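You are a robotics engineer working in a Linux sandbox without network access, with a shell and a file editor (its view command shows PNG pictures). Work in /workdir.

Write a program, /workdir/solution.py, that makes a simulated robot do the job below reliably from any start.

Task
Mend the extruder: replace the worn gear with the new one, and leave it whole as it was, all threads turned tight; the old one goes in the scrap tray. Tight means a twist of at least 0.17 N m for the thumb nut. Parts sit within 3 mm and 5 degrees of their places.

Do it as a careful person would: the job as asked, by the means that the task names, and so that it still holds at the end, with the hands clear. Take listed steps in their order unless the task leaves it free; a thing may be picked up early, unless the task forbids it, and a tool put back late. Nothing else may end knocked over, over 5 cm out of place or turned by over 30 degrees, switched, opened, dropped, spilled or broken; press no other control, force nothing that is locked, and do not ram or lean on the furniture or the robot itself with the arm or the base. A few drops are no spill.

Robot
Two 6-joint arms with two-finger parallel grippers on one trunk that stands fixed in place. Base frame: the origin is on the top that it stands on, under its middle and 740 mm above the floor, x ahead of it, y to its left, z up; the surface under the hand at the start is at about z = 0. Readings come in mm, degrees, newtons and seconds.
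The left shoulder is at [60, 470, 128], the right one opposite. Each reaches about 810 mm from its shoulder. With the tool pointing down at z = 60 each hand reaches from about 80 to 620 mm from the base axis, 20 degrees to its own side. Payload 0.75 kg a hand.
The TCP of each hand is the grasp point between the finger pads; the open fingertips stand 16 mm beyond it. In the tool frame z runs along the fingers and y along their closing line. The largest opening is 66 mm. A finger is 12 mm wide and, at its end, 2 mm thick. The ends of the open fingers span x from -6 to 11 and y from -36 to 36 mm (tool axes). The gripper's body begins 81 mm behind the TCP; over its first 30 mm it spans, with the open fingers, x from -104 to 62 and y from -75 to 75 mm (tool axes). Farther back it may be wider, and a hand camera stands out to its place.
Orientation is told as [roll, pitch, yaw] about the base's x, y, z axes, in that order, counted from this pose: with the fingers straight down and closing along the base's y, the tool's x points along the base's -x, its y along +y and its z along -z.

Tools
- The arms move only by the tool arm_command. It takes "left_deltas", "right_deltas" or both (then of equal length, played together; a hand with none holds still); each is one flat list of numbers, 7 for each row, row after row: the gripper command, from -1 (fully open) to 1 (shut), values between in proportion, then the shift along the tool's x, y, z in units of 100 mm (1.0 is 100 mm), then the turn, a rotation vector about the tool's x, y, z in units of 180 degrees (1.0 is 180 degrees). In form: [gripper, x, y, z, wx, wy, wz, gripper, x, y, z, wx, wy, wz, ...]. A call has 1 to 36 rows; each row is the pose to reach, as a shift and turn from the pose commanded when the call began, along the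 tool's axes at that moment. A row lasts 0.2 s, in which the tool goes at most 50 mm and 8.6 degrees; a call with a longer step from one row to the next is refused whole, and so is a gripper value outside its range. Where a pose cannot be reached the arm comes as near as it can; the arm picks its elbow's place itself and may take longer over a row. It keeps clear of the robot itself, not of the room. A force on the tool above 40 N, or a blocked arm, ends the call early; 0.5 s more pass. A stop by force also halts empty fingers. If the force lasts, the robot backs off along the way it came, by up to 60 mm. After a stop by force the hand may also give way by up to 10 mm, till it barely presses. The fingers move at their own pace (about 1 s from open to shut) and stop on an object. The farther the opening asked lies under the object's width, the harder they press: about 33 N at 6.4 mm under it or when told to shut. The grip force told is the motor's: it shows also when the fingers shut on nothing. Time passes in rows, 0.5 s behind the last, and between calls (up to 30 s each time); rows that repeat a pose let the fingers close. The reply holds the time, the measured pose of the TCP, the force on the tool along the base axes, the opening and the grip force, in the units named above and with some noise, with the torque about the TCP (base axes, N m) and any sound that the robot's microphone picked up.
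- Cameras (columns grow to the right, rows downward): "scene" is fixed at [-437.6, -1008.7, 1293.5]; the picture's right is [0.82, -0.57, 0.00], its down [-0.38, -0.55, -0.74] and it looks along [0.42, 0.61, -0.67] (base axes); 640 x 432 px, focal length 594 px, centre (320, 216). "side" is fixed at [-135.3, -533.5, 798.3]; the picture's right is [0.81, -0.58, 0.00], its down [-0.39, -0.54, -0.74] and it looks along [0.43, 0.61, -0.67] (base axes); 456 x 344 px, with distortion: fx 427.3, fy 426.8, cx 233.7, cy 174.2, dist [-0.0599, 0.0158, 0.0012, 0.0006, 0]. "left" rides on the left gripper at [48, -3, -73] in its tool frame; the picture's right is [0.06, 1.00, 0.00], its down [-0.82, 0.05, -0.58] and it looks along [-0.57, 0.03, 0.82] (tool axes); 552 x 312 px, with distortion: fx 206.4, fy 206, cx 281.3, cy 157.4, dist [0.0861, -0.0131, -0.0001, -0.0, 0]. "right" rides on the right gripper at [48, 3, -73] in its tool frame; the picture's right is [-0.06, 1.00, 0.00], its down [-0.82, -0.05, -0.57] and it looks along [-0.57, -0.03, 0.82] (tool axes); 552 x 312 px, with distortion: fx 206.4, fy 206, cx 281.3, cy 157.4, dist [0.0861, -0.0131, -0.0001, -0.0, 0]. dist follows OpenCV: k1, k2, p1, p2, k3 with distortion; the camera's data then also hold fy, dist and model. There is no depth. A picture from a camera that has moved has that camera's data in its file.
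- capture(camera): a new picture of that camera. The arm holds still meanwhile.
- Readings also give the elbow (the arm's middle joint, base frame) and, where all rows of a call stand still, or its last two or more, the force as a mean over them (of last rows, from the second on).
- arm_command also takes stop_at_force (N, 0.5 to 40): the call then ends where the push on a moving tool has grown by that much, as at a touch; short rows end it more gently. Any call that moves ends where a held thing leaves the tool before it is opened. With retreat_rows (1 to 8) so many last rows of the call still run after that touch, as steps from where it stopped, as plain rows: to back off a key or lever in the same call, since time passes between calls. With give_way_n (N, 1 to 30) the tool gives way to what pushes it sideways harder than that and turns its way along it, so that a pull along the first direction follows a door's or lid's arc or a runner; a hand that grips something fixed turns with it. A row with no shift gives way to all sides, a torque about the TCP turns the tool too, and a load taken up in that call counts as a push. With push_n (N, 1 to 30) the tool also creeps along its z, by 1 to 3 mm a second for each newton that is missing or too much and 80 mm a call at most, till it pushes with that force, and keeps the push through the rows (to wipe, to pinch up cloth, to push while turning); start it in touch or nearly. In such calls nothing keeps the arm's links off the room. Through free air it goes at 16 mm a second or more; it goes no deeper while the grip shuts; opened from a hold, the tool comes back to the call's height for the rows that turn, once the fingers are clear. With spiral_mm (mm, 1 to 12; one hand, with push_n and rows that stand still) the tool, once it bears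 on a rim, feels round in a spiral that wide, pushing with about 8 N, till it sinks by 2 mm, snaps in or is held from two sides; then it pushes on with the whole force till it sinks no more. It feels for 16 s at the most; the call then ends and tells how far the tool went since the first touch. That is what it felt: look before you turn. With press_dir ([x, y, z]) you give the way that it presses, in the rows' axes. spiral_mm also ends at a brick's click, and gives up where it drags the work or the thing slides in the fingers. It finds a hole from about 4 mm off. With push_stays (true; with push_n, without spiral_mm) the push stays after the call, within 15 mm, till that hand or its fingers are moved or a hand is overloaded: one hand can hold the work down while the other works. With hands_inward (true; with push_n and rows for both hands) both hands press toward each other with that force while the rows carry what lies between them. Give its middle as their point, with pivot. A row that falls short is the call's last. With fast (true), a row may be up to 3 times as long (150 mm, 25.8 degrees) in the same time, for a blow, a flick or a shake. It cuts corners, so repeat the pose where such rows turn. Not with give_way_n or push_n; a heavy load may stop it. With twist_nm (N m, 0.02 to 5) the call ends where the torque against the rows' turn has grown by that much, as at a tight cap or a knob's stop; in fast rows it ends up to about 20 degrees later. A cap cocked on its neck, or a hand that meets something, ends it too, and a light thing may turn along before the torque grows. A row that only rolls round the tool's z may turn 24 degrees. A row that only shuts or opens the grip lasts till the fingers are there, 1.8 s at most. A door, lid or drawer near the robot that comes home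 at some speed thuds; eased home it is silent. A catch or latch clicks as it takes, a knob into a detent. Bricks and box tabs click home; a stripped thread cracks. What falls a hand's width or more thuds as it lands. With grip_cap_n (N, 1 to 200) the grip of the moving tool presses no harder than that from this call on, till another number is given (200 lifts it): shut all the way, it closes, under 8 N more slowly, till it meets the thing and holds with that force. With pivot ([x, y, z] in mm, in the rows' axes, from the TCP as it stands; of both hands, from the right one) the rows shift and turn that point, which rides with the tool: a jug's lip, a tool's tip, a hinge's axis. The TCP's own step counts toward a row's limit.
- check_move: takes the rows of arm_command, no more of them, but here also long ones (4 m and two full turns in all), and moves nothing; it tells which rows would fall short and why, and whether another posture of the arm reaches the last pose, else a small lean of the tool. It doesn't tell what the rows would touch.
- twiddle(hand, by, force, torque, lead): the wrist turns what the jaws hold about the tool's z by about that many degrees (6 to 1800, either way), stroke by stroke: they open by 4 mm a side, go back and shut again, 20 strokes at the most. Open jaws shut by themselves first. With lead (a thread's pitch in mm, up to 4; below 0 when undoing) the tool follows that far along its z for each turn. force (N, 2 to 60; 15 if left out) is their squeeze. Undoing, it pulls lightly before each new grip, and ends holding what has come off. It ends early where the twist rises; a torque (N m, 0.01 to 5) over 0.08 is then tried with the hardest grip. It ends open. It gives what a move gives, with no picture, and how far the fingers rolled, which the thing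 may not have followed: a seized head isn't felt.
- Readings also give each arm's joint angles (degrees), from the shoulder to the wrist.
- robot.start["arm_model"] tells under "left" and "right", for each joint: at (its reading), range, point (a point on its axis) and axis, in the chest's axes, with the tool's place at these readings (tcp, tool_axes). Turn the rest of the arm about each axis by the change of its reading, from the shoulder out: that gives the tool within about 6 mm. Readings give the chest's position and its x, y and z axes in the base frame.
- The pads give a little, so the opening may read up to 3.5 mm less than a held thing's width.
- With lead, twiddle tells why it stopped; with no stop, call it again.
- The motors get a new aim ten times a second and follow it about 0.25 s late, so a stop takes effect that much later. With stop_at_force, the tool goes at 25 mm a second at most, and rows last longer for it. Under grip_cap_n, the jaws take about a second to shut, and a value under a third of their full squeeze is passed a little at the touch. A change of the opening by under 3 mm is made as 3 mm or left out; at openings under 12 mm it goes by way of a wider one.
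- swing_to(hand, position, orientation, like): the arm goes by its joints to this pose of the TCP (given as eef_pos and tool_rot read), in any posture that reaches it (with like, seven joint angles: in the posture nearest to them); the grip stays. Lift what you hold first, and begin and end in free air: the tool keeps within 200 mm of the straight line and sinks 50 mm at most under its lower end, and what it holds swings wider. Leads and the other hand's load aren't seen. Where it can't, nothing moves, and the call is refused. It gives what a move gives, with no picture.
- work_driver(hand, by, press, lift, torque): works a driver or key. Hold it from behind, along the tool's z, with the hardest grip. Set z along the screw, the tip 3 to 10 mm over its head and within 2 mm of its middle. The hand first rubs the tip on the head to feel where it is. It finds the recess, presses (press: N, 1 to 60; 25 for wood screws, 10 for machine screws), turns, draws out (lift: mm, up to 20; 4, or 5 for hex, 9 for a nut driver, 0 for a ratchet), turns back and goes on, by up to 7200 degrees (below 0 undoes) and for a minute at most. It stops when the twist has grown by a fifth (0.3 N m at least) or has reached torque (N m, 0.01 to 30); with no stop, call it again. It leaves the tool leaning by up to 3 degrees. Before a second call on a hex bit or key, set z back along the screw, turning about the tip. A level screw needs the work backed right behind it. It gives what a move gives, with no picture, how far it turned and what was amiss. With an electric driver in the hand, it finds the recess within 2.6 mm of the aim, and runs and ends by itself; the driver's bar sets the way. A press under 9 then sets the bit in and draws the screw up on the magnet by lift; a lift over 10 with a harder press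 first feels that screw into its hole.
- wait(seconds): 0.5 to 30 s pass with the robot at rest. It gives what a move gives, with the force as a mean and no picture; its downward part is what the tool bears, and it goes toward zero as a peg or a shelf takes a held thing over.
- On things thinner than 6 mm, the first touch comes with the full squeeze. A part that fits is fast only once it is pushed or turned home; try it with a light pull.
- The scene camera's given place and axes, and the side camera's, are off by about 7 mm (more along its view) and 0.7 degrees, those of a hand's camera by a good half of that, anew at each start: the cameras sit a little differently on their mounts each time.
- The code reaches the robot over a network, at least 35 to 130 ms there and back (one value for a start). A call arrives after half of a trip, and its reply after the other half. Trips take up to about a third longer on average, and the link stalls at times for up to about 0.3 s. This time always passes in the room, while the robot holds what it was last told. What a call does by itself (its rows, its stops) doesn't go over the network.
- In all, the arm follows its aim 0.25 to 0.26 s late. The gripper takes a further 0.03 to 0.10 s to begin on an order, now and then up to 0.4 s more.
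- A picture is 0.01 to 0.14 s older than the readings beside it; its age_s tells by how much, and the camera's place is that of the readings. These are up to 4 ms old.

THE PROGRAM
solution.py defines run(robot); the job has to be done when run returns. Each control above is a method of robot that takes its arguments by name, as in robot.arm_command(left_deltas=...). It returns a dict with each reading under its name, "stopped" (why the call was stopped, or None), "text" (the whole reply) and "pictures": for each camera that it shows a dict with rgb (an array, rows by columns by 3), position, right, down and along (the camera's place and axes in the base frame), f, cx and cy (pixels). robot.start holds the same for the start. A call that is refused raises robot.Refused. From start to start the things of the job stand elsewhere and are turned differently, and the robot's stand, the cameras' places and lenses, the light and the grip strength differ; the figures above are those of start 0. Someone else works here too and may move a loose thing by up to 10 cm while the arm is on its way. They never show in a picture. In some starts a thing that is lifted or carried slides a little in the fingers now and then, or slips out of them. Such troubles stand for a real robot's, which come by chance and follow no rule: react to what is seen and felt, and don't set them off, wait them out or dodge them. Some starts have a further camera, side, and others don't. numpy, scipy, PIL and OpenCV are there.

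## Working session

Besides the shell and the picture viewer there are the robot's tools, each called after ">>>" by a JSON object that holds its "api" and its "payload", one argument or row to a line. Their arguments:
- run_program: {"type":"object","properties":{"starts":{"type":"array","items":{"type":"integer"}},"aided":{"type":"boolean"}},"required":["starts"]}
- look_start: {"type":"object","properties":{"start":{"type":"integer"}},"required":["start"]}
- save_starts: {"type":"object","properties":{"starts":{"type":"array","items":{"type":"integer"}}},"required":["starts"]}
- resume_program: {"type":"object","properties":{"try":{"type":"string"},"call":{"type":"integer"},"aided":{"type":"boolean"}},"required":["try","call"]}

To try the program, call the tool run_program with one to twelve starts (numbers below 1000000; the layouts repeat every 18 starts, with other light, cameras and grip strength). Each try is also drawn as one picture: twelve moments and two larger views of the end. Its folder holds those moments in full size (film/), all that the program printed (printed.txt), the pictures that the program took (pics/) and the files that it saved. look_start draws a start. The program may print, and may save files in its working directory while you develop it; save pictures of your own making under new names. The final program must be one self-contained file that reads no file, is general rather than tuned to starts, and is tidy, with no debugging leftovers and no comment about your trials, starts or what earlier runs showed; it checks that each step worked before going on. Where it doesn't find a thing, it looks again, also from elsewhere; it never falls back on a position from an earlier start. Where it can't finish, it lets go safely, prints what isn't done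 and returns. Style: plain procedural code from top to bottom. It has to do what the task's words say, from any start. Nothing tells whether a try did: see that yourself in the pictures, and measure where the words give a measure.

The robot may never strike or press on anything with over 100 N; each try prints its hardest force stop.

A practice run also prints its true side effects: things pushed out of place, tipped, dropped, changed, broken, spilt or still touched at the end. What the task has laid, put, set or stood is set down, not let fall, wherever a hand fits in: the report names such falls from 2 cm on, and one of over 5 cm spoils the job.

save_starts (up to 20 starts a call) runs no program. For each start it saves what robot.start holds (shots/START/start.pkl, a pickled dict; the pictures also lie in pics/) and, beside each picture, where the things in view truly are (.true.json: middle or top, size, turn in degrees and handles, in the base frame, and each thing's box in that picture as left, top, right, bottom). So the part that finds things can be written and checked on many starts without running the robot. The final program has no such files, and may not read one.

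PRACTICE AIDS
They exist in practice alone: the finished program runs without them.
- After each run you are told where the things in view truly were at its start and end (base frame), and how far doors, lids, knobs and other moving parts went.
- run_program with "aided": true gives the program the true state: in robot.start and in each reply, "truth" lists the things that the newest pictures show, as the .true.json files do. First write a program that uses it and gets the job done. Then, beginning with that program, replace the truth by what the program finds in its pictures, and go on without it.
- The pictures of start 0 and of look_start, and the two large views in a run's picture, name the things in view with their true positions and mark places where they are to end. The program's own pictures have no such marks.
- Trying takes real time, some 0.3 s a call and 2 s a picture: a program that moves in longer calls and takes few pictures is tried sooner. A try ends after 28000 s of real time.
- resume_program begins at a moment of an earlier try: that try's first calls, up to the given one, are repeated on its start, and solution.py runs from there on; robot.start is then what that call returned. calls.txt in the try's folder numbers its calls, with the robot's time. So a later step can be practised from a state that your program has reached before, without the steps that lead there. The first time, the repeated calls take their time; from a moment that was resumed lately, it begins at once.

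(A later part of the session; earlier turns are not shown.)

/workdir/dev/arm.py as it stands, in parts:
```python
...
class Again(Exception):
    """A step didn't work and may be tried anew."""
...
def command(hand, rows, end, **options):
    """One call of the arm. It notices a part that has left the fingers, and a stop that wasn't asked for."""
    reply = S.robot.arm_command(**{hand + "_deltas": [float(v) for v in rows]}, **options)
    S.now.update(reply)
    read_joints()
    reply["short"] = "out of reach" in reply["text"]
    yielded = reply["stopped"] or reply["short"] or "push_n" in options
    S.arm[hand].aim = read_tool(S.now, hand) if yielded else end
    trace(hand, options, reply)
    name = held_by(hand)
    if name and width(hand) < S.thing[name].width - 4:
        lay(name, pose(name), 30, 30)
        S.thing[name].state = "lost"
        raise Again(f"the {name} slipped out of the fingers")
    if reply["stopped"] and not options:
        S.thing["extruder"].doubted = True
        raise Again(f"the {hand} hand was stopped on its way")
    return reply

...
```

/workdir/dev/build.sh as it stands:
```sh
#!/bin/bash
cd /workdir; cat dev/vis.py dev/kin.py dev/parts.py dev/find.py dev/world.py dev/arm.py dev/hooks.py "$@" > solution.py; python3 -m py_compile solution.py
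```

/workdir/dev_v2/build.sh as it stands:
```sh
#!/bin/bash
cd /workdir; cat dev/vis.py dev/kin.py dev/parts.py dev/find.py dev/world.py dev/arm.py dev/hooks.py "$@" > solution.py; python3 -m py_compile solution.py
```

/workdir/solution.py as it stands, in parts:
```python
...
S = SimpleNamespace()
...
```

```bash
cd /workdir && cat dev/vis.py dev/kin.py dev/parts.py dev/find.py
```

```text
import numpy as np, cv2
from scipy.ndimage import gaussian_filter1d
from scipy.spatial.transform import Rotation as Rot

# ---------------------------------------------------------------- frames

def frame(R=None, p=(0, 0, 0)):
    T = np.eye(4)
    T[:3, :3] = np.eye(3) if R is None else R
    T[:3, 3] = p
    return T

def spin(w):
    return Rot.from_rotvec(np.asarray(w, float), degrees=True).as_matrix()

def turn_of(R):
    return Rot.from_matrix(R[:3, :3]).as_rotvec(degrees=True)

def flat(x, y, z, yaw=0.0):
    return frame(spin([0, 0, yaw]), [x, y, z])

def raised(T, mm):
    return frame(p=[0, 0, mm]) @ T

def inv(T):
    return frame(T[:3, :3].T, -T[:3, :3].T @ T[:3, 3])

def carry(T, P):
    return np.asarray(P, float) @ T[:3, :3].T + T[:3, 3]

def unit(v):
    return v / (np.linalg.norm(v, axis=-1, keepdims=True) + 1e-12)

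def pixels(pic, xy):
    k1, k2, p1, p2, k3 = pic.get("dist", (0, 0, 0, 0, 0))
    x, y = xy[..., 0], xy[..., 1]
    r2 = np.minimum(x * x + y * y, 3.0)
    k = 1 + r2 * (k1 + r2 * (k2 + r2 * k3))
    u = x * k + 2 * p1 * x * y + p2 * (r2 + 2 * x * x)
    v = y * k + p1 * (r2 + 2 * y * y) + 2 * p2 * x * y
    return np.stack([pic["f"] * u + pic["cx"], pic.get("fy", pic["f"]) * v + pic["cy"]], -1)

def plane(Q):
    return Q[..., :2] / np.maximum(Q[..., 2:], 5.0)

def sample(img, uv):
    uv = uv.astype(np.float32)
    return cv2.remap(img, uv[..., 0], uv[..., 1], cv2.INTER_LINEAR, borderMode=cv2.BORDER_REPLICATE)

# ---------------------------------------------------------------- shapes

TONES = {"table": (170, 140, 100), "base": (62, 63, 66), "deck": (108, 108, 112), "hole": (70, 42, 14), "black": (25, 25, 27),
         "orange": (185, 85, 28), "green": (45, 125, 50), "brass": (165, 128, 36), "blue": (35, 70, 150),
         "steel": (150, 148, 148), "white": (195, 188, 182), "brown": (95, 75, 55), "tray": (105, 105, 110),
         "red": (165, 35, 35)}

def slab(x0, x1, y0, y1, z0, z1, r, tone, holes=(), edges=True, pitch=0.0, rough=1.0):
    """An upright prism with round corners. pitch: that of the teeth on its rim; rough: how ragged that is."""
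    return dict(c=np.array([x0 + x1, y0 + y1]) / 2, h=np.array([x1 - x0, y1 - y0]) / 2 - r, r=r, z=(z0, z1),
                tone=tone, holes=holes, edges=edges, pitch=pitch, rough=rough)

def disc(x, y, r, z0, z1, tone, **more):
    return slab(x - r, x + r, y - r, y + r, z0, z1, r, tone, **more)

def inside(s, xy):
    q = np.maximum(np.abs(xy - s["c"]) - s["h"], 0)
    ok = (q * q).sum(-1) <= s["r"] ** 2
    for x, y, r in s["holes"]:
        ok &= (xy[..., 0] - x) ** 2 + (xy[..., 1] - y) ** 2 > r * r
    return ok

def rim_pattern(s, gap):
    """Places round a slab: the corner or side that each lies on, and its outward normal."""
    place, normal = [], []
    for k in range(4):
        corner = np.array([(1, 1), (-1, 1), (-1, -1), (1, -1)][k], float)
        before = np.array([(1, -1), (1, 1), (-1, 1), (-1, -1)][k], float)
        n = int(np.linalg.norm((corner - before) * s["h"]) / gap)
        for t in (np.arange(n) + 0.5) / max(n, 1):
            place.append(before + t * (corner - before))
            normal.append(k * np.pi / 2)
        n = int(round(s["r"] * np.pi / 2 / gap * 1.5))
        for t in (np.arange(n) + 0.5) / max(n, 1):
            place.append(corner)
            normal.append((k + t) * np.pi / 2)
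    return np.array(place).reshape(-1, 2), np.c_[np.cos(normal), np.sin(normal)]

def outline(s, eye, gap):
    """Points on the edges of a slab as seen from the eye, and the way that each edge runs."""
    place, normal = rim_pattern(s, gap)
    rings = [(s["c"] + place * s["h"] + s["r"] * normal, normal)]
    for x, y, r in s["holes"]:
        a = np.linspace(0, 2 * np.pi, int(9 * r / gap) + 4, endpoint=False)
        n = np.c_[np.cos(a), np.sin(a)]
        rings.append(([x, y] + r * n, n))
    P, D = [], []
    for xy, n in rings:
        for z in set(s["z"]):
            P.append(np.c_[xy, np.full(len(xy), z)])
            D.append(np.c_[-n[:, 1], n[:, 0], np.zeros(len(n))])
    count = int((s["z"][1] - s["z"][0]) / gap * 1.5)
    zs = np.linspace(*s["z"], count + 2)[1:-1]
    for corner in {tuple(np.array(k) * (s["h"] > 0.01)) for k in ((1, 1), (-1, 1), (-1, -1), (1, -1))}:
        c = s["c"] + corner * s["h"]
        d = eye[:2] - c
        for side in (-1, 1):
            a = np.arctan2(d[1], d[0]) + side * np.arccos(min(1, s["r"] / (np.hypot(*d) + 1e-9)))
            P.append(np.c_[np.tile(c + s["r"] * np.array([np.cos(a), np.sin(a)]), (count, 1)), zs])
            D.append(np.tile([0, 0, 1.0], (count, 1)))
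    return np.vstack(P), np.vstack(D)

def cast(bodies, xy):
    """Which face each sight line meets first: twice the slab's number, plus one for its side; -2 for none."""
    rays = np.c_[xy, np.ones(len(xy))]
    best, label, k = np.full(len(xy), 1e9), np.full(len(xy), -2), 0
    for shape, T in bodies:
        eye, d = inv(T)[:3, 3], rays @ T[:3, :3]
        dz = np.where(np.abs(d[:, 2]) < 1e-6, 1e-6, d[:, 2])
        for s in shape:
            mid = np.r_[s["c"], np.mean(s["z"])] - eye
            reach = np.linalg.norm(np.r_[s["h"] + s["r"], (s["z"][1] - s["z"][0]) / 2])
            near = np.flatnonzero(np.linalg.norm(np.cross(unit(d), mid), axis=1) < reach)
            zs = np.linspace(s["z"][1], s["z"][0], int((s["z"][1] - s["z"][0]) / 1.5) + 2)
            t = (zs - eye[2]) / dz[near, None]
            t = np.where(inside(s, eye[:2] + t[..., None] * d[near, None, :2]) & (t > 0), t, 1e9)
            first, depth = t.argmin(1), t.min(1)
            hit = depth < best[near]
            best[near[hit]], label[near[hit]] = depth[hit], 2 * k + (first[hit] > 0)
            k += 1
    return label

def model_edges(view, bodies):
    """The clean, visible edges of the first body, with the colour step that each should show."""
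    shape, T = bodies[0]
    pic, eye = view["pic"], inv(T)[:3, 3]
    px = 1.0 / pic["f"]
    slabs = [s for b, _ in bodies for s in b]
    P, D, own = [], [], []
    for k, s in enumerate(shape):
        if s["edges"]:
            p, d = outline(s, eye, 4.5 * px * np.linalg.norm(np.r_[s["c"], s["z"][1]] - eye))
            P.append(p), D.append(d), own.append(np.full(len(p), k))
    P, D, own = np.vstack(P), np.vstack(D), np.concatenate(own)
    Q = carry(T, P)
    xy = plane(Q)
    along = (plane(carry(T, P + 0.05 * D)) - xy) / 0.05
    smear = np.maximum(np.array([s["pitch"] for s in slabs])[own] * np.linalg.norm(along, axis=1) / px, 3)
    n = unit(np.c_[along[:, 1], -along[:, 0]])
    ok = (Q[:, 2] > 20) & (np.abs(xy) < 1.5).all(1)
    ok &= sample(view["free"], pixels(pic, xy)[None])[0] > 0.99
    P, own, xy, n, smear = P[ok], own[ok], xy[ok], n[ok], smear[ok]
    probes = np.array([-2.4, -0.5, 0.5, 2.4])
    L = cast(bodies, (xy[:, None] + probes[:, None] * px * n[:, None]).reshape(-1, 2)).reshape(-1, 4)
    tone = np.log(np.array([TONES[s["tone"]] for s in slabs] + [TONES["table"]], float))
    look = tone[L // 2] - 0.4 * (L % 2)[..., None]
    step = look[:, 2] - look[:, 1]
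    ok = (L[:, 1] != L[:, 2]) & ((L[:, 1] // 2 == own) | (L[:, 2] // 2 == own))
    ok &= (np.abs(look[:, 0] - look[:, 1]).max(1) < 0.1) & (np.abs(look[:, 3] - look[:, 2]).max(1) < 0.1)
    mirror = np.array([s["tone"] == "brass" for s in slabs] + [False])[L // 2] & (L % 2 == 1)
    ok &= (np.linalg.norm(step, axis=1) > 0.5) & ~mirror.any(1)
    return dict(P=P[ok], n=n[ok], step=step[ok], smear=smear[ok], rough=np.array([s["rough"] for s in slabs])[own[ok]])

def edge_scores(view, xy, n, step, smear, offsets):
    pic = view["pic"]
    along = np.c_[-n[:, 1], n[:, 0]] * np.reshape(smear, (-1, 1)) / pic["f"]
    line = xy[:, None] + offsets[:, None] * n[:, None] / pic["f"]
    profile = np.mean([sample(view["rgb"], pixels(pic, line + k * along[:, None])) for k in np.arange(-2, 3) / 5], 0)
    dx = offsets[1] - offsets[0]
    slope = gaussian_filter1d(profile, 0.6 / dx, axis=1, order=1, mode="nearest") / dx
    g = slope / (profile + 12)
    hue = np.linalg.norm(step - step.mean(1, keepdims=True), axis=1, keepdims=True)
    unlit = np.where(hue > np.abs(step.mean(1, keepdims=True)), 1.0, 0.55)
    g = g - unlit[:, None] * g.mean(2, keepdims=True)
    want = unit(step - unlit * step.mean(1, keepdims=True))
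    match = (g * want[:, None]).sum(2)
    score = np.maximum(match, 0) ** 2 / (np.linalg.norm(g, axis=2) + 1e-6)
    return score * sample(view["free"], pixels(pic, line)), slope, profile

def find_edges(view, xy, n, step, smear, reach):
    """For each model edge, how far along its normal (px) the picture has it, and how clearly."""
    offsets = np.arange(-reach - 2.5, reach + 2.51, 0.25)
    score, slope, profile = edge_scores(view, xy, n, step, smear, offsets)
    rows = np.arange(len(xy))
    i = (np.sqrt(score) * np.exp(-0.5 * (offsets / (1.2 * reach)) ** 2))[:, 10:-10].argmax(1) + 10
    strength = score[rows, i]
    seen = unit(profile[rows, i + 6] - profile[rows, i - 6])
    rise = (slope * seen[:, None]).sum(2)
    j = i - 6 + rise[rows[:, None], i[:, None] + np.arange(-6, 7)].argmax(1)
    a, b, c = rise[rows, j - 2], rise[rows, j], rise[rows, j + 2]
    shift = offsets[j] + 0.25 * np.clip((a - c) / np.minimum(a - 2 * b + c, -1e-6), -1, 1)
    weight = np.clip((strength - 0.015) / 0.04, 0, 1) * np.clip(b / 10, 0, 1) * (np.abs(j - i) < 6)
    return shift, weight

def nudge(T, x, centre):
    R = spin(x[3:])
    return T @ frame(R, centre - R @ centre + x[:3])

def change(A, B, centre):
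    """The nudge that takes A to B."""
    D = inv(A) @ B
    return np.r_[carry(D, centre) - centre, turn_of(D)]

def fit_body(view, bodies, prior, doubt, centre, reaches=(7, 4, 3, 2, 1.5)):
    """Move the first body till its edges lie on the picture's. doubt: covariance of a nudge from the prior."""
    shape, f, W = bodies[0][0], view["pic"]["f"], np.linalg.inv(doubt)
    x = change(prior, bodies[0][1], centre)
    for reach in reaches:
        T = nudge(prior, x, centre)
        e = model_edges(view, [(shape, T)] + bodies[1:])
        if len(e["P"]) < 8:
            return dict(T=T, good=0.0, count=0, edges=0, surprise=0.0)
        across = lambda y: f * (plane(carry(nudge(prior, y, centre), e["P"])) * e["n"]).sum(1)
        shift, weight = find_edges(view, plane(carry(T, e["P"])), e["n"], e["step"], e["smear"],
                                   max(reach, e["rough"].max()))
        target = across(x) + shift
        J = np.array([(across(x + 0.01 * d) - across(x)) / 0.01 for d in np.eye(6)]).T
        for scale in np.geomspace(reach, max(0.4, reach / 5), 6):
            r = target - across(x)
            w = weight / (1 + (r / scale / e["rough"]) ** 2) ** 2 / (max(0.6, scale) * e["rough"]) ** 2
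            H = J.T @ (J * w[:, None]) + W
            x = x + np.linalg.solve(H, J.T @ (w * r) - W @ x)
    hit = (np.abs(target - across(x)) < 0.8 * e["rough"]) & (weight > 0.2)
    return dict(T=nudge(prior, x, centre), doubt=np.linalg.inv(H), good=hit.mean(), count=int(hit.sum()),
                edges=len(hit), surprise=np.sqrt(x @ W @ x), e=e, hit=hit)

def seek_body(view, bodies, span, yaws, centre):
    """Coarse search: the shift in the picture and the turn at which a body's edges fit best."""
    (shape, T0), pic = bodies[0], view["pic"]
    best = (-1.0, T0)
    soft = cv2.GaussianBlur(view["log"], (0, 0), 1.3)
    soft = soft - 0.55 * soft.mean(2, keepdims=True)
    grad = np.stack([cv2.Sobel(soft, cv2.CV_32F, 1, 0), cv2.Sobel(soft, cv2.CV_32F, 0, 1)], 2) / 8
    grad = grad * view["free"][..., None, None]
    grad = (grad / (np.sqrt((grad ** 2).sum((2, 3), keepdims=True)) + 0.03)).reshape(*soft.shape[:2], 6)
    grad = np.pad(grad, ((span, span), (span, span), (0, 0)))
    for yaw in yaws:
        T = nudge(T0, np.array([0, 0, 0, 0, 0, yaw], float), centre)
        e = model_edges(view, [(shape, T)] + bodies[1:])
        if len(e["P"]) < 8:
            continue
        uv = np.round(pixels(pic, plane(carry(T, e["P"])))).astype(int)
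        want = unit(e["step"] - 0.55 * e["step"].mean(1, keepdims=True))
        want = (e["n"][:, :, None] * want[:, None]).reshape(-1, 6).astype(np.float32)
        score = sum(np.maximum(grad[v:v + 2 * span + 1, u:u + 2 * span + 1] @ w, 0) ** 2
                    for (u, v), w in zip(uv, want)) / (len(uv) + 10)
        v, u = np.unravel_index(score.argmax(), score.shape)
        if score[v, u] > best[0]:
            mid = carry(T, e["P"]).mean(0)
            xy = plane(mid)
            scale = (pixels(pic, xy + 0.001) - pixels(pic, xy - 0.001)) / 0.002
            best = (score[v, u], frame(p=np.r_[(np.array([u, v]) - span) / scale * mid[2], 0]) @ T)
    return best[1]

FINGER = np.array([[8.75, 0.1, 16.4], [-1.3, -0.1, 16.0], [15.55, 16.7, -19.3], [-18.15, 4.6, -29.1]])

def make_view(pic, mount=None, width=66.0):
    rgb = np.asarray(pic["rgb"], np.float32)
    free = np.zeros(rgb.shape[:2], np.uint8)
    free[3:-3, 3:-3] = 1
    if mount is not None:
        for side in (-1, 1):
            a, b, c, d = FINGER * [1, side, 1] + [0, side * width / 2, 0]
            hub = np.array([21, side * (width / 2 + 8), -38.0])
            path = [b + 1.4 * (d - b), b, a, a + 0.8 * (c - a), hub, hub + [0, side * 45, 0]]
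            path = np.vstack([np.linspace(p, q, 12) for p, q in zip(path, path[1:])])
            uv = np.clip(pixels(pic, plane(carry(inv(mount), path))), -900, 1500)
            edge = pic["cx"] + side * 900
            uv = np.vstack([uv, [edge, uv[-1, 1]], [edge, 900], [uv[0, 0], 900]])
            cv2.fillPoly(free, [np.round(uv).astype(np.int32)], 0)
        free = cv2.erode(free, np.ones((5, 5), np.uint8))
    return dict(pic=pic, rgb=rgb, log=np.log(rgb + 12), free=free.astype(np.float32))

def finger_edges(width):
    P, D, out = [], [], []
    for side in (-1, 1):
        V = FINGER * [1, side, 1] + [0, side * width / 2, 0]
        for a, b, t, sign in ((0, 2, np.linspace(0.04, 0.7, 22), side), (0, 1, np.linspace(0.15, 0.85, 10), -side),
                              (1, 3, np.linspace(0.04, 0.8, 26), -side)):
            P.append(V[a] + t[:, None] * (V[b] - V[a]))
            D.append(np.tile(sign * unit(V[b] - V[a]), (len(t), 1)))
    return np.vstack(P), np.vstack(D)

def fit_mount(pics, guess):
    """The camera's true place on the hand, from the outline of the fingers in (picture, opening) pairs."""
    views = [(make_view(pic), *finger_edges(width)) for pic, width in pics]
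    W = np.diag(1 / np.array([4, 4, 4, 0.5, 0.5, 0.5]) ** 2)
    seen = lambda x, P: plane(carry(inv(nudge(guess, x, np.zeros(3))), P))
    step = np.tile([1.8, 1.6, 1.3], (len(views[0][1]), 1))

    def normals(x, P, D):
        along = unit(seen(x, P + 0.05 * D) - seen(x, P))
        return np.c_[along[:, 1], -along[:, 0]]

    view, P, D = views[0]
    f, n, x = view["pic"]["f"], normals(np.zeros(6), P, D), np.zeros(6)
    offsets = np.arange(-60, 60.1, 0.5)
    score = gaussian_filter1d(np.sqrt(edge_scores(view, seen(x, P), n, step, 3, offsets)[0]), 3, axis=1)
    grid = np.stack(np.meshgrid(*[np.arange(-12, 12.1, 1.0)] * 3), -1).reshape(-1, 3)
    Q = carry(inv(guess), P)
    shift = f * ((plane(Q - grid[:, None]) - plane(Q)) * n).sum(2)
    x[:3] = grid[score[np.arange(len(P)), np.clip(np.round(2 * shift + 120), 0, 240).astype(int)].sum(1).argmax()]
    for reach in (4, 3, 2, 1.5):
        normal = [normals(x, P, D) for _, P, D in views]
        across = lambda y: np.concatenate([f * (seen(y, P) * n).sum(1) for (_, P, _), n in zip(views, normal)])
        shift, weight = np.hstack([find_edges(v, seen(x, P), n, step, 3, reach) for (v, P, _), n in zip(views, normal)])
        target = across(x) + shift
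        J = np.array([(across(x + 0.01 * d) - across(x)) / 0.01 for d in np.eye(6)]).T
        for scale in np.geomspace(reach, 0.4, 5):
            r = target - across(x)
            w = weight / (1 + (r / scale) ** 2) ** 2 / 0.3 ** 2
            x = x + np.linalg.solve(J.T @ (J * w[:, None]) + W, J.T @ (w * r) - W @ x)
    return nudge(guess, x, np.zeros(3)), np.mean((np.abs(target - across(x)) < 0.6) & (weight > 0.2))

def camera_frame(pic):
    return frame(Rot.from_matrix(np.c_[pic["right"], pic["down"], pic["along"]]).as_matrix(), pic["position"])
JOINTS = [0, 1, 3, 4, 5, 6]
DOWN = np.diag([-1.0, 1.0, -1.0])

def read_tool(r, hand):
    return frame(Rot.from_euler("xyz", r[hand + "_tool_rot"], degrees=True).as_matrix() @ DOWN, r[hand + "_eef_pos"])

def chain(model, chest, q):
    """Tool frame and Jacobian (mm and degrees for each degree) at six joint angles."""
    T, axes, points = frame(p=chest), [], []
    for j, angle in zip(JOINTS, q):
        axis, point = unit(np.array(model["axis"][j])), np.array(model["point"][j])
        axes.append(T[:3, :3] @ axis), points.append(carry(T, point))
        R = spin(axis * (angle - model["at"][j]))
        T = T @ frame(R, point - R @ point)
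    T = T @ frame(Rot.from_matrix(np.array(model["tool_axes"]).T).as_matrix(), model["tcp"])
    return T, np.vstack([np.radians(np.cross(axes, T[:3, 3] - np.array(points))).T, np.array(axes).T])

def gap(A, B):
    return np.r_[B[:3, 3] - A[:3, 3], turn_of(B @ inv(A))]

def solve(model, chest, T, q):
    q = np.array(q, float)
    for _ in range(30):
        now, J = chain(model, chest, q)
        step = np.linalg.solve(J.T @ J + 1e-4 * np.eye(6), J.T @ gap(now, T))
        q += step * min(1, 20 / (np.abs(step).max() + 1e-9))
        if np.abs(step).max() < 1e-4:
            break
    return q
# ---------------------------------------------------------------- the things
# The extruder's frame: origin on the table under its middle, x along the base plate. A part's frame has the same
# axes when the part is fitted, and its origin at the bottom of the part where the fingers take it.

STUD_A, STUD_B, SHAFT, PIN, POST = (-66.0, 0.0), (42.0, 16.0), (-25.0, 0.0), (6.8, 0.0), (42.0, -16.0)
FRAME = [slab(-89.7, 89.7, -51.8, 51.8, 0, 9.4, 0.01, "base"), slab(-79.9, 66.1, -28, 28, 48.7, 54.8, 0.01, "deck"),
         slab(-72, 60, -20, 20, 9.4, 48.7, 0.01, "base", edges=False), disc(*SHAFT, 7.25, 57.5, 65.5, "brass"),
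         disc(*SHAFT, 3, 65.5, 101, "steel", edges=False), disc(*STUD_A, 9, 55, 80, "deck", edges=False),
         disc(*STUD_A, 2.5, 80, 97, "steel", edges=False), disc(*STUD_B, 2.5, 79, 97, "steel", edges=False),
         disc(*STUD_B, 4, 55, 79.1, "steel", edges=False), disc(*POST, 4, 55, 79.1, "steel", edges=False)]
TRAY_FLOOR = 4.0
GEAR = dict(size=20, period=0, home=(*PIN, 57.5), entry=19.5, deep=5, tip=9.5, width=12.5, opening=30, yaws=(0, 180))
NUT = dict(shape=[disc(0, 0, 11.5, 0, 12.9, "brass"), disc(0, 0, 3.2, 13, 13, "hole")], size=11, period=0,
           entry=11, deep=7.5, tip=1.5, width=22.5, opening=36, yaws=(90, 270))

# size: how far its edges spread; period: of its outline in yaw, 0 if round; home: its place in the extruder;
# entry: how high over that it meets its pins; deep: the height at which all of them are in; tip: the height of the
# fingertips on it; width and opening: of the jaws; yaws: those of the tool that leave the fingers room.
KINDS = {
    "extruder": dict(shape=FRAME, size=50, period=360),
    "scrap tray": dict(shape=[slab(-80, 80, -80, 80, 16, 16, 12, "red")], size=25, period=90),
    "spares tray": dict(shape=[slab(-80, 80, -80, 80, 16, 16, 12, "tray")], size=25, period=90),
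    "knob": dict(shape=[disc(0, 0, 13.65, 0, 17, "green")], size=13, period=0, home=(*SHAFT, 90.3), entry=10.7,
                 deep=9.5, tip=2, width=26.7, opening=39, yaws=(90, 270)),
    "nut A": dict(NUT, home=(*STUD_A, 86)),
    "nut B": dict(NUT, home=(*STUD_B, 86)),
    "cover": dict(shape=[slab(-66.05, 68.05, -26, 26, 0, 6, 8.3, "orange", [(18.8, 0, 13.8)])], size=35, period=360,
                  home=(-12, 0, 80), entry=21, deep=13, tip=0.3, width=51, opening=64, yaws=(0, 180)),
    "lever": dict(shape=[slab(-9, 9, -28.8, 47, 0, 11.9, 5.3, "blue"), slab(-21, -6, 15, 27, 9.9, 11.9, 0.01, "blue"),
                         disc(-18.3, 21, 8, 2.9, 9.5, "white")], size=16, period=360, home=(42, -21, 67.1),
                  entry=30, deep=8, tip=1.5, width=17, opening=34, yaws=(90, 270)),
    "worn gear": dict(GEAR, size=10, shape=[disc(0, 0, 22.5, 5, 5, "brown", pitch=9, rough=4),
                                            disc(0, 0, 6.7, 5, 21.7, "brown", edges=False),
                                            disc(0, 0, 2.9, 21.8, 21.8, "black")]),
    "new gear": dict(GEAR, shape=[disc(0, 0, 20.8, 8, 8, "white", pitch=4.5), disc(0, 0, 6.7, 8, 21.7, "brass"),
                                  disc(0, 0, 2.9, 21.8, 21.8, "hole")]),
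}
# ---------------------------------------------------------------- finding things by colour

CELL = 2.5
GRID = np.stack(np.meshgrid(np.arange(-40, 660, CELL), np.arange(-560, 660, CELL), indexing="ij"), -1)
PALETTE = ("table", "orange", "red", "green", "blue", "brass", "white", "tray", "brown", "base", "black")
COLOUR_AXES = np.array([[1, -1, 0], [0, 1, -1], [0.2, 0.2, 0.2]]).T

def cell(xy):
    index = np.clip(np.round((xy - GRID[0, 0]) / CELL).astype(int), 0, np.array(GRID.shape[:2]) - 1)
    return index[..., 0], index[..., 1]

def from_above(view, cam, z):
    """The picture's log colours on the level plane at z, and where it shows that plane."""
    Q = carry(inv(cam), np.dstack([GRID, np.full(GRID.shape[:2], z)]))
    uv = np.clip(pixels(view["pic"], plane(Q)), -9, 2000)
    return sample(view["log"], uv), (sample(view["free"], uv) > 0.99) & (Q[..., 2] > 30)

def tone_map(view, cam, z, tone):
    """How surely each cell of that plane has the tone; the table's own colour gives the light."""
    colour, shown = from_above(view, cam, z)
    wood = shown & (colour[..., 0] - colour[..., 2] > 0.2) & (np.abs(colour[..., 0] - colour[..., 1] - 0.15) < 0.25)
    if wood.sum() < 200:
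        return np.zeros(shown.shape), shown
    tones = np.log(np.array([TONES[t] for t in PALETTE]) + 12.0)
    colour = (colour[shown] - np.median(colour[wood], 0) + tones[0]) @ COLOUR_AXES
    apart = ((colour[:, None] - tones @ COLOUR_AXES) ** 2).sum(2)
    odds = np.exp((apart.min(1, keepdims=True) - apart) / 0.02)
    sure = np.zeros(shown.shape)
    sure[shown] = odds[:, PALETTE.index(tone)] / odds.sum(1)
    return sure, shown

def spots(view, cam, shape, floor, period, count=3):
    """Where the picture has a top face of this colour and size: (score, pose), the best first."""
    top = [s for s in shape if s["tone"] == shape[0]["tone"]]
    sure, shown = tone_map(view, cam, floor + top[0]["z"][1], top[0]["tone"])
    n = int((np.linalg.norm(np.abs(top[0]["c"]) + top[0]["h"]) + top[0]["r"] + 25) / CELL)
    cells = CELL * np.stack(np.meshgrid(*[np.arange(-n, n + 1)] * 2, indexing="ij"), -1)
    yaws, scores = np.arange(0, max(period, 1), 7.5), []
    for yaw in yaws:
        face = np.any([inside(s, cells @ spin([0, 0, yaw])[:2, :2]) for s in top], 0).astype(np.float32)
        away = cv2.distanceTransform((1 - face).astype(np.uint8), cv2.DIST_L2, 3) * CELL
        ring = ((away > 7) & (away < 20)).astype(np.float32)
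        scores.append(cv2.filter2D(sure - 0.3 * (shown - sure), -1, face / face.sum())
                      - cv2.filter2D(sure, -1, ring / ring.sum()))
    best, yaw, found = np.max(scores, 0), yaws[np.argmax(scores, 0)], []
    for _ in range(count):
        i = np.unravel_index(best.argmax(), best.shape)
        found.append((best[i], flat(*GRID[i], floor, yaw[i])))
        best[np.linalg.norm(GRID - GRID[i], axis=2) < CELL * n] = -1
    return found

def leaflet_heights(view, cam):
    """The big white leaflet as a slope that rises from its outline."""
    white = (tone_map(view, cam, 0, "white")[0] > 0.5).astype(np.uint8)
    _, label, stats, _ = cv2.connectedComponentsWithStats(cv2.morphologyEx(white, cv2.MORPH_CLOSE, np.ones((5, 5))))
    big = (stats[:, cv2.CC_STAT_AREA] * CELL ** 2 > 4000)[label] & (white > 0)
    hull = np.zeros_like(white)
    if big.any():
        cv2.fillConvexPoly(hull, cv2.convexHull(cv2.findNonZero(big.astype(np.uint8))), 1)
    return np.minimum(2 * CELL * cv2.distanceTransform(hull, cv2.DIST_L2, 3), 270)
```

View /workdir/start0/pics/000_scene.png

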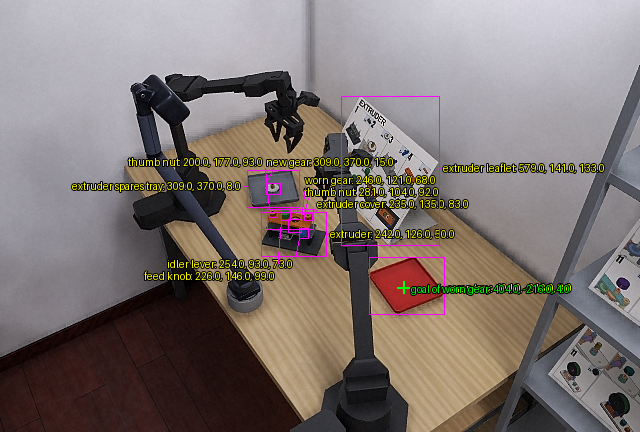

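```bash
cd /workdir && python3 - <<'E'
import re
p='dev/arm.py'; s=open(p).read()
s=s.replace('''    reply = S.robot.arm_command(**{hand + "_deltas": [float(v) for v in rows]}, **options)
''','''    try:
        reply = S.robot.arm_command(**{hand + "_deltas": [float(v) for v in rows]}, **options)
    except S.robot.Refused as refusal:
        raise Again(f"a move of the {hand} arm was refused: {refusal}")
''')
open(p,'w').write(s)
E
dev/build.sh dev/job.py && python3 - <<'E'
import ast,builtins
src=open('/workdir/solution.py').read(); t=ast.parse(src)
defined=set(dir(builtins))
for n in ast.walk(t):
    if isinstance(n,(ast.FunctionDef,ast.ClassDef)): defined.add(n.name)
    if isinstance(n,ast.Name) and isinstance(n.ctx,ast.Store): defined.add(n.id)
    if isinstance(n,ast.arg): defined.add(n.arg)
    if isinstance(n,(ast.Import,ast.ImportFrom)):
        for a in n.names: defined.add((a.asname or a.name).split('.')[0])
    if isinstance(n,ast.ExceptHandler) and n.name: defined.add(n.name)
print({n.id for n in ast.walk(t) if isinstance(n,ast.Name) and n.id not in defined})
E
```

```text
set()
```

>>> {"api": "run_program", "payload": {
  "starts": [4,14]
}}

```text
start 4: the program ran to its end; ended at 1126 s after 806 calls; force stops 0; side effects: none; picture: runs/020_start4/film.png
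truly, at the start (base frame, mm): extruder middle [310.0, 65.0, 50.0], turned -103.0 degrees; new gear middle [292.0, 386.0, 15.0], turned -89.0 degrees; idler lever middle [291.0, 35.0, 73.0], turned -103.0 degrees; extruder cover middle [313.0, 75.0, 83.0], turned -103.0 degrees; thumb nut middle [325.0, 129.0, 93.0], turned -103.0 degrees; thumb nut middle [317.0, 20.0, 92.0], turned -103.0 degrees; feed knob middle [316.0, 89.0, 99.0], turned -103.0 degrees; worn gear middle [309.0, 58.0, 68.0], turned -103.0 degrees; extruder tray top [434.0, -207.0, 4.0], turned -65.0 degrees; scrap tray middle [434.0, -207.0, 8.0], turned -65.0 degrees; extruder spares tray middle [292.0, 386.0, 8.0], turned -89.0 degrees; extruder leaflet middle [605.0, 193.0, 133.0], turned -91.0 degrees
truly, at the end (base frame, mm): extruder middle [307.0, 66.0, 50.0], turned -102.0 degrees; new gear middle [306.0, 59.0, 68.0], turned -173.0 degrees; idler lever middle [289.0, 36.0, 73.0], turned -102.0 degrees; extruder cover middle [310.0, 77.0, 83.0], turned -102.0 degrees; thumb nut middle [321.0, 131.0, 92.0], turned -102.0 degrees; thumb nut middle [314.0, 22.0, 92.0], turned -64.0 degrees; feed knob middle [313.0, 91.0, 99.0], turned -103.0 degrees; worn gear middle [441.0, -215.0, 15.0], turned -127.0 degrees; extruder tray top [434.0, -207.0, 4.0], turned -65.0 degrees; extruder spares tray middle [292.0, 386.0, 8.0], turned -89.0 degrees; scrap tray middle [434.0, -207.0, 8.0], turned -65.0 degrees; extruder leaflet middle [605.0, 193.0, 133.0], turned -91.0 degrees

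start 14: the program ran to its end; ended at 200 s after 91 calls; force stops 0; side effects: none; picture: runs/020_start14/film.png
truly, at the start (base frame, mm): extruder middle [304.0, -51.0, 50.0], turned -78.0 degrees; new gear middle [339.0, 281.0, 15.0], turned -79.0 degrees; idler lever middle [300.0, -86.0, 73.0], turned -78.0 degrees; extruder cover middle [302.0, -40.0, 83.0], turned -78.0 degrees; thumb nut middle [290.0, 14.0, 93.0], turned -78.0 degrees; thumb nut middle [329.0, -88.0, 92.0], turned -78.0 degrees; feed knob middle [299.0, -26.0, 99.0], turned -78.0 degrees; worn gear middle [306.0, -57.0, 68.0], turned -78.0 degrees; extruder tray top [429.0, -296.0, 4.0], turned -57.0 degrees; extruder leaflet middle [553.0, 65.0, 133.0], turned -91.0 degrees; extruder spares tray middle [339.0, 281.0, 8.0], turned -79.0 degrees; scrap tray middle [429.0, -296.0, 8.0], turned -57.0 degrees
truly, at the end (base frame, mm): extruder middle [304.0, -51.0, 50.0], turned -77.0 degrees; new gear middle [339.0, 281.0, 15.0], turned -79.0 degrees; idler lever middle [299.0, -86.0, 73.0], turned -77.0 degrees; extruder cover middle [301.0, -40.0, 83.0], turned -77.0 degrees; thumb nut middle [289.0, 13.0, 93.0], turned -77.0 degrees; thumb nut middle [329.0, -88.0, 92.0], turned -77.0 degrees; feed knob middle [170.0, -78.0, 9.0], turned -2.0 degrees; worn gear middle [305.0, -58.0, 68.0], turned -77.0 degrees; extruder tray top [429.0, -296.0, 4.0], turned -57.0 degrees; extruder spares tray middle [339.0, 281.0, 8.0], turned -79.0 degrees; scrap tray middle [429.0, -296.0, 8.0], turned -57.0 degrees; extruder leaflet middle [553.0, 65.0, 133.0], turned -91.0 degrees
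Not done: the extruder is not where it was
```

```bash
cd /workdir && grep -n -E '!!|==' runs/020_start14/log.txt; tail -n 75 runs/020_start14/log.txt | cut -c1-170; grep -E '!!|==|felt|seat|stalled' runs/020_start4/log.txt
```

```text
24:== survey_ 43.8
55:== take_off_knob 80.3
60:!! the extruder is not where it was
61:== again_90 90.2
70:!! the extruder is not where it was
71:== again_105 105.5
80:!! the extruder is not where it was
81:== again_120 120.9
90:!! the extruder is not where it was
91:== again_135 135.9
100:!! the extruder is not where it was
101:== again_151 151.0
110:!! the extruder is not where it was
111:== again_166 166.2
120:!! the extruder is not where it was
121:== again_181 181.3
130:!! the extruder is not where it was
131:== again_196 196.3
133:== clear_hands_ 200.2
  v14 extruder NO good 0.10 n 23 sur 2.5 d [ 2.  18.3  0.3  0.3 -0.3  5.9]
!! the extruder is not where it was
== again_90 90.2
94.2 l [-370.4   53.8  248.8] F [ 4.8 -4.9  2.7] Mz 0.06 q6 36 w 36.0   
97.5 r [  2.6 -20.  175. ] F [ -6.7 -13.6  -6.3] Mz 0.0 q6 44 w 38.8   
  v15 extruder NO good 0.34 n 39 sur 0.2 d [-1.5 -0.3  0.1 -0.  -0.   0.3]
  v15 extruder ok good 0.92 n 131 sur 2.8 d [23.4  0.5  0.2  0.1  0.   0.2]
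  v15 extruder ok good 0.92 n 131 sur 2.8 d [23.4  0.5  0.2  0.1  0.   0.2]
102.1 r [ 265.6 -115.6  249.5] F [6.  5.  4.8] Mz -0.02 q6 32 w 38.8   
105.5 l [-66.2   0.3 130.9] F [-5.5 14.  -3.8] Mz -0.05 q6 79 w 36.0   
  v16 extruder NO good 0.14 n 30 sur 4.5 d [ 7.5 23.3  1.6  0.1 -0.4 -2.2]
!! the extruder is not where it was
== again_105 105.5
109.5 l [-366.9   57.1  248.8] F [ 5.1 -4.1  3.7] Mz 0.03 q6 36 w 36.0   
112.8 r [  1.3 -21.1 173.9] F [ -6.8 -12.7  -5.7] Mz 0.01 q6 44 w 38.8   
  v17 extruder NO good 0.34 n 38 sur 0.4 d [ 2.3 -0.2 -0.3  0.   0.   0.4]
  v17 extruder ok good 0.93 n 133 sur 2.4 d [19.6  0.4 -0.1  0.  -0.   0.5]
  v17 extruder ok good 0.93 n 133 sur 2.4 d [19.6  0.4 -0.1  0.  -0.   0.5]
117.5 r [ 266.6 -116.   250. ] F [6.5 4.4 3.7] Mz -0.01 q6 31 w 38.8   
120.9 l [-66.6  -0.4 132.8] F [-5.6 15.1 -3.7] Mz -0.04 q6 79 w 36.0   
  v18 extruder NO good 0.15 n 33 sur 4.5 d [ 9.1 25.4  2.5  0.1 -0.6 -1. ]
!! the extruder is not where it was
== again_120 120.9
124.6 l [-366.7   59.   249. ] F [ 4.4 -3.5  3.1] Mz 0.03 q6 36 w 36.0   
127.9 r [  0.5 -21.  173.4] F [ -7.4 -13.   -5.8] Mz 0.02 q6 44 w 38.8   
  v19 extruder NO good 0.33 n 37 sur 0.4 d [-1.5 -1.1 -0.3  0.   0.   0.6]
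  v19 extruder ok good 0.92 n 133 sur 2.9 d [23.5  1.3 -0.2 -0.  -0.1  0.6]
  v19 extruder ok good 0.92 n 133 sur 2.9 d [23.5  1.3 -0.2 -0.  -0.1  0.6]
132.5 r [ 267.5 -116.9  249.6] F [5.7 5.6 4.2] Mz -0.04 q6 32 w 38.8   
135.9 l [-66.    0.8 132.7] F [-6.4 14.2 -3.9] Mz -0.01 q6 79 w 36.0   
  v20 extruder NO good 0.15 n 35 sur 5.0 d [ 9.7 24.4  0.7  0.4 -0.4 -2.7]
!! the extruder is not where it was
== again_135 135.9
139.6 l [-363.9   61.1  248.4] F [ 5.2 -4.7  3.4] Mz 0.02 q6 36 w 36.0   
142.9 r [  2.2 -20.8 174.1] F [ -6.  -13.4  -6. ] Mz 0.01 q6 44 w 38.8   
  v21 extruder NO good 0.33 n 37 sur 0.4 d [ 0.2 -0.8  0.3  0.  -0.   0.7]
  v21 extruder ok good 0.92 n 132 sur 2.7 d [21.7  1.   0.5  0.1  0.   0.8]
  v21 extruder ok good 0.92 n 132 sur 2.7 d [21.7  1.   0.5  0.1  0.   0.8]
147.7 r [ 269.7 -116.3  248.7] F [5.5 3.8 5. ] Mz -0.01 q6 31 w 38.8   
151.0 l [-66.6   0.4 131.2] F [-6.  14.5 -4.3] Mz -0.01 q6 79 w 36.0   
  v22 extruder NO good 0.33 n 66 sur 4.2 d [ 7.1 32.3 -1.4  0.9 -0.3  4.2]
!! the extruder is not where it was
== again_151 151.0
154.8 l [-362.9   62.4  249.6] F [ 6.2 -5.5  3.8] Mz -0.01 q6 36 w 36.0   
158.1 r [  1.7 -21.2 174.1] F [ -8.  -14.7  -6.7] Mz 0.03 q6 44 w 38.8   
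  v23 extruder NO good 0.33 n 38 sur 0.4 d [ 1.7 -0.  -0.3  0.   0.   1. ]
  v23 extruder ok good 0.92 n 134 sur 2.5 d [20.3  0.6 -0.3  0.  -0.   1. ]
  v23 extruder ok good 0.92 n 134 sur 2.5 d [20.3  0.6 -0.3  0.  -0.   1. ]
162.8 r [ 269.  -117.1  248.5] F [5.4 4.3 5.5] Mz 0.01 q6 32 w 38.8   
166.2 l [-66.7   0.1 131.2] F [-6.4 12.9 -3.3] Mz -0.05 q6 80 w 36.0   
  v24 extruder NO good 0.22 n 45 sur 4.4 d [11.1 30.3  5.2  0.2 -1.2  3.9]
!! the extruder is not where it was
== again_166 166.2
169.9 l [-360.7   63.9  249.3] F [ 6.6 -4.8  3.2] Mz 0.03 q6 36 w 36.0   
173.2 r [  1.8 -20.  173.4] F [ -7.1 -13.6  -6.3] Mz -0.02 q6 43 w 38.8   
  v25 extruder NO good 0.34 n 38 sur 0.4 d [ 0.  -1.5 -0.1  0.   0.   1.1]
  v25 extruder ok good 0.92 n 134 sur 2.7 d [21.9  1.9  0.   0.  -0.   1.1]
  v25 extruder ok good 0.92 n 134 sur 2.7 d [21.9  1.9  0.   0.  -0.   1.1]
177.9 r [ 271.2 -118.1  249.3] F [6.9 5.3 4.6] Mz -0.02 q6 32 w 38.8   
181.3 l [-66.2   0.4 131.3] F [-5.5 13.1 -3.8] Mz -0.04 q6 80 w 36.0   
  v26 extruder NO good 0.16 n 36 sur 3.5 d [10.3 22.5  5.1  0.1 -1.3  4. ]
!! the extruder is not where it was
== again_181 181.3
185.0 l [-358.8   65.5  248.5] F [ 5.8 -4.4  3.8] Mz 0.03 q6 36 w 36.0   
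188.3 r [  1.4 -21.2 175. ] F [ -6.8 -14.2  -6.5] Mz 0.02 q6 44 w 38.8   
  v27 extruder NO good 0.34 n 37 sur 0.3 d [-0.8 -0.6 -0.   0.   0.   1.2]
  v27 extruder ok good 0.93 n 135 sur 2.8 d [22.8  1.   0.1  0.   0.   1.3]
  v27 extruder ok good 0.93 n 135 sur 2.8 d [22.8  1.   0.1  0.   0.   1.3]
192.9 r [ 273.  -117.8  249. ] F [6.8 5.3 4.1] Mz -0.06 q6 31 w 38.8   
196.3 l [-67.4  -0.  132. ] F [-6.2 12.8 -3.7] Mz -0.04 q6 80 w 36.0   
  v28 extruder NO good 0.20 n 44 sur 3.6 d [11.2 22.5  5.8  0.  -1.5  3.7]
!! the extruder is not where it was
== again_196 196.3
200.2 l [-357.    66.1  249.4] F [ 5.8 -4.5  4.1] Mz 0.02 q6 36 w 36.0   
== clear_hands_ 200.2
== survey_ 38.7
== take_off_knob 70.5
== take_off_nutA 200.0
== take_off_nutB 364.4
== take_off_cover 403.3
== take_off_lever 446.9
!! the worn gear is not where it was
== again_501 501.2
== scrap_worngear 545.1
   stalled [-0.1  0.6 19.5]
   seat [ 2.7  0.1 -0.7]
== put_on_newgear 612.5
   seat [ 0.7  0.1 -0.1]
== put_on_lever 666.7
   seat [-0.2 -0.2 -0.2]
== put_on_cover 718.5
   seat [-0.4 -0.7  4.8]
   felt [0.06, 0.13, 0.14, 0.2, 0.23]
   felt [0.2, 0.08, 0.06, 0.15, 0.2]
   felt [0.25, 0.17, 0.21, 0.12, 0.18]
   felt [0.26, 0.17, 0.19, 0.11, 0.07]
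== put_on_nutA 928.8
   seat [-0.2 -0.6  6.7]
   felt [0.24, 0.29]
== put_on_nutB 1081.2
   seat [-0.6  0.4 -0.5]
== put_on_knob 1123.2
== clear_hands_ 1126.4
```

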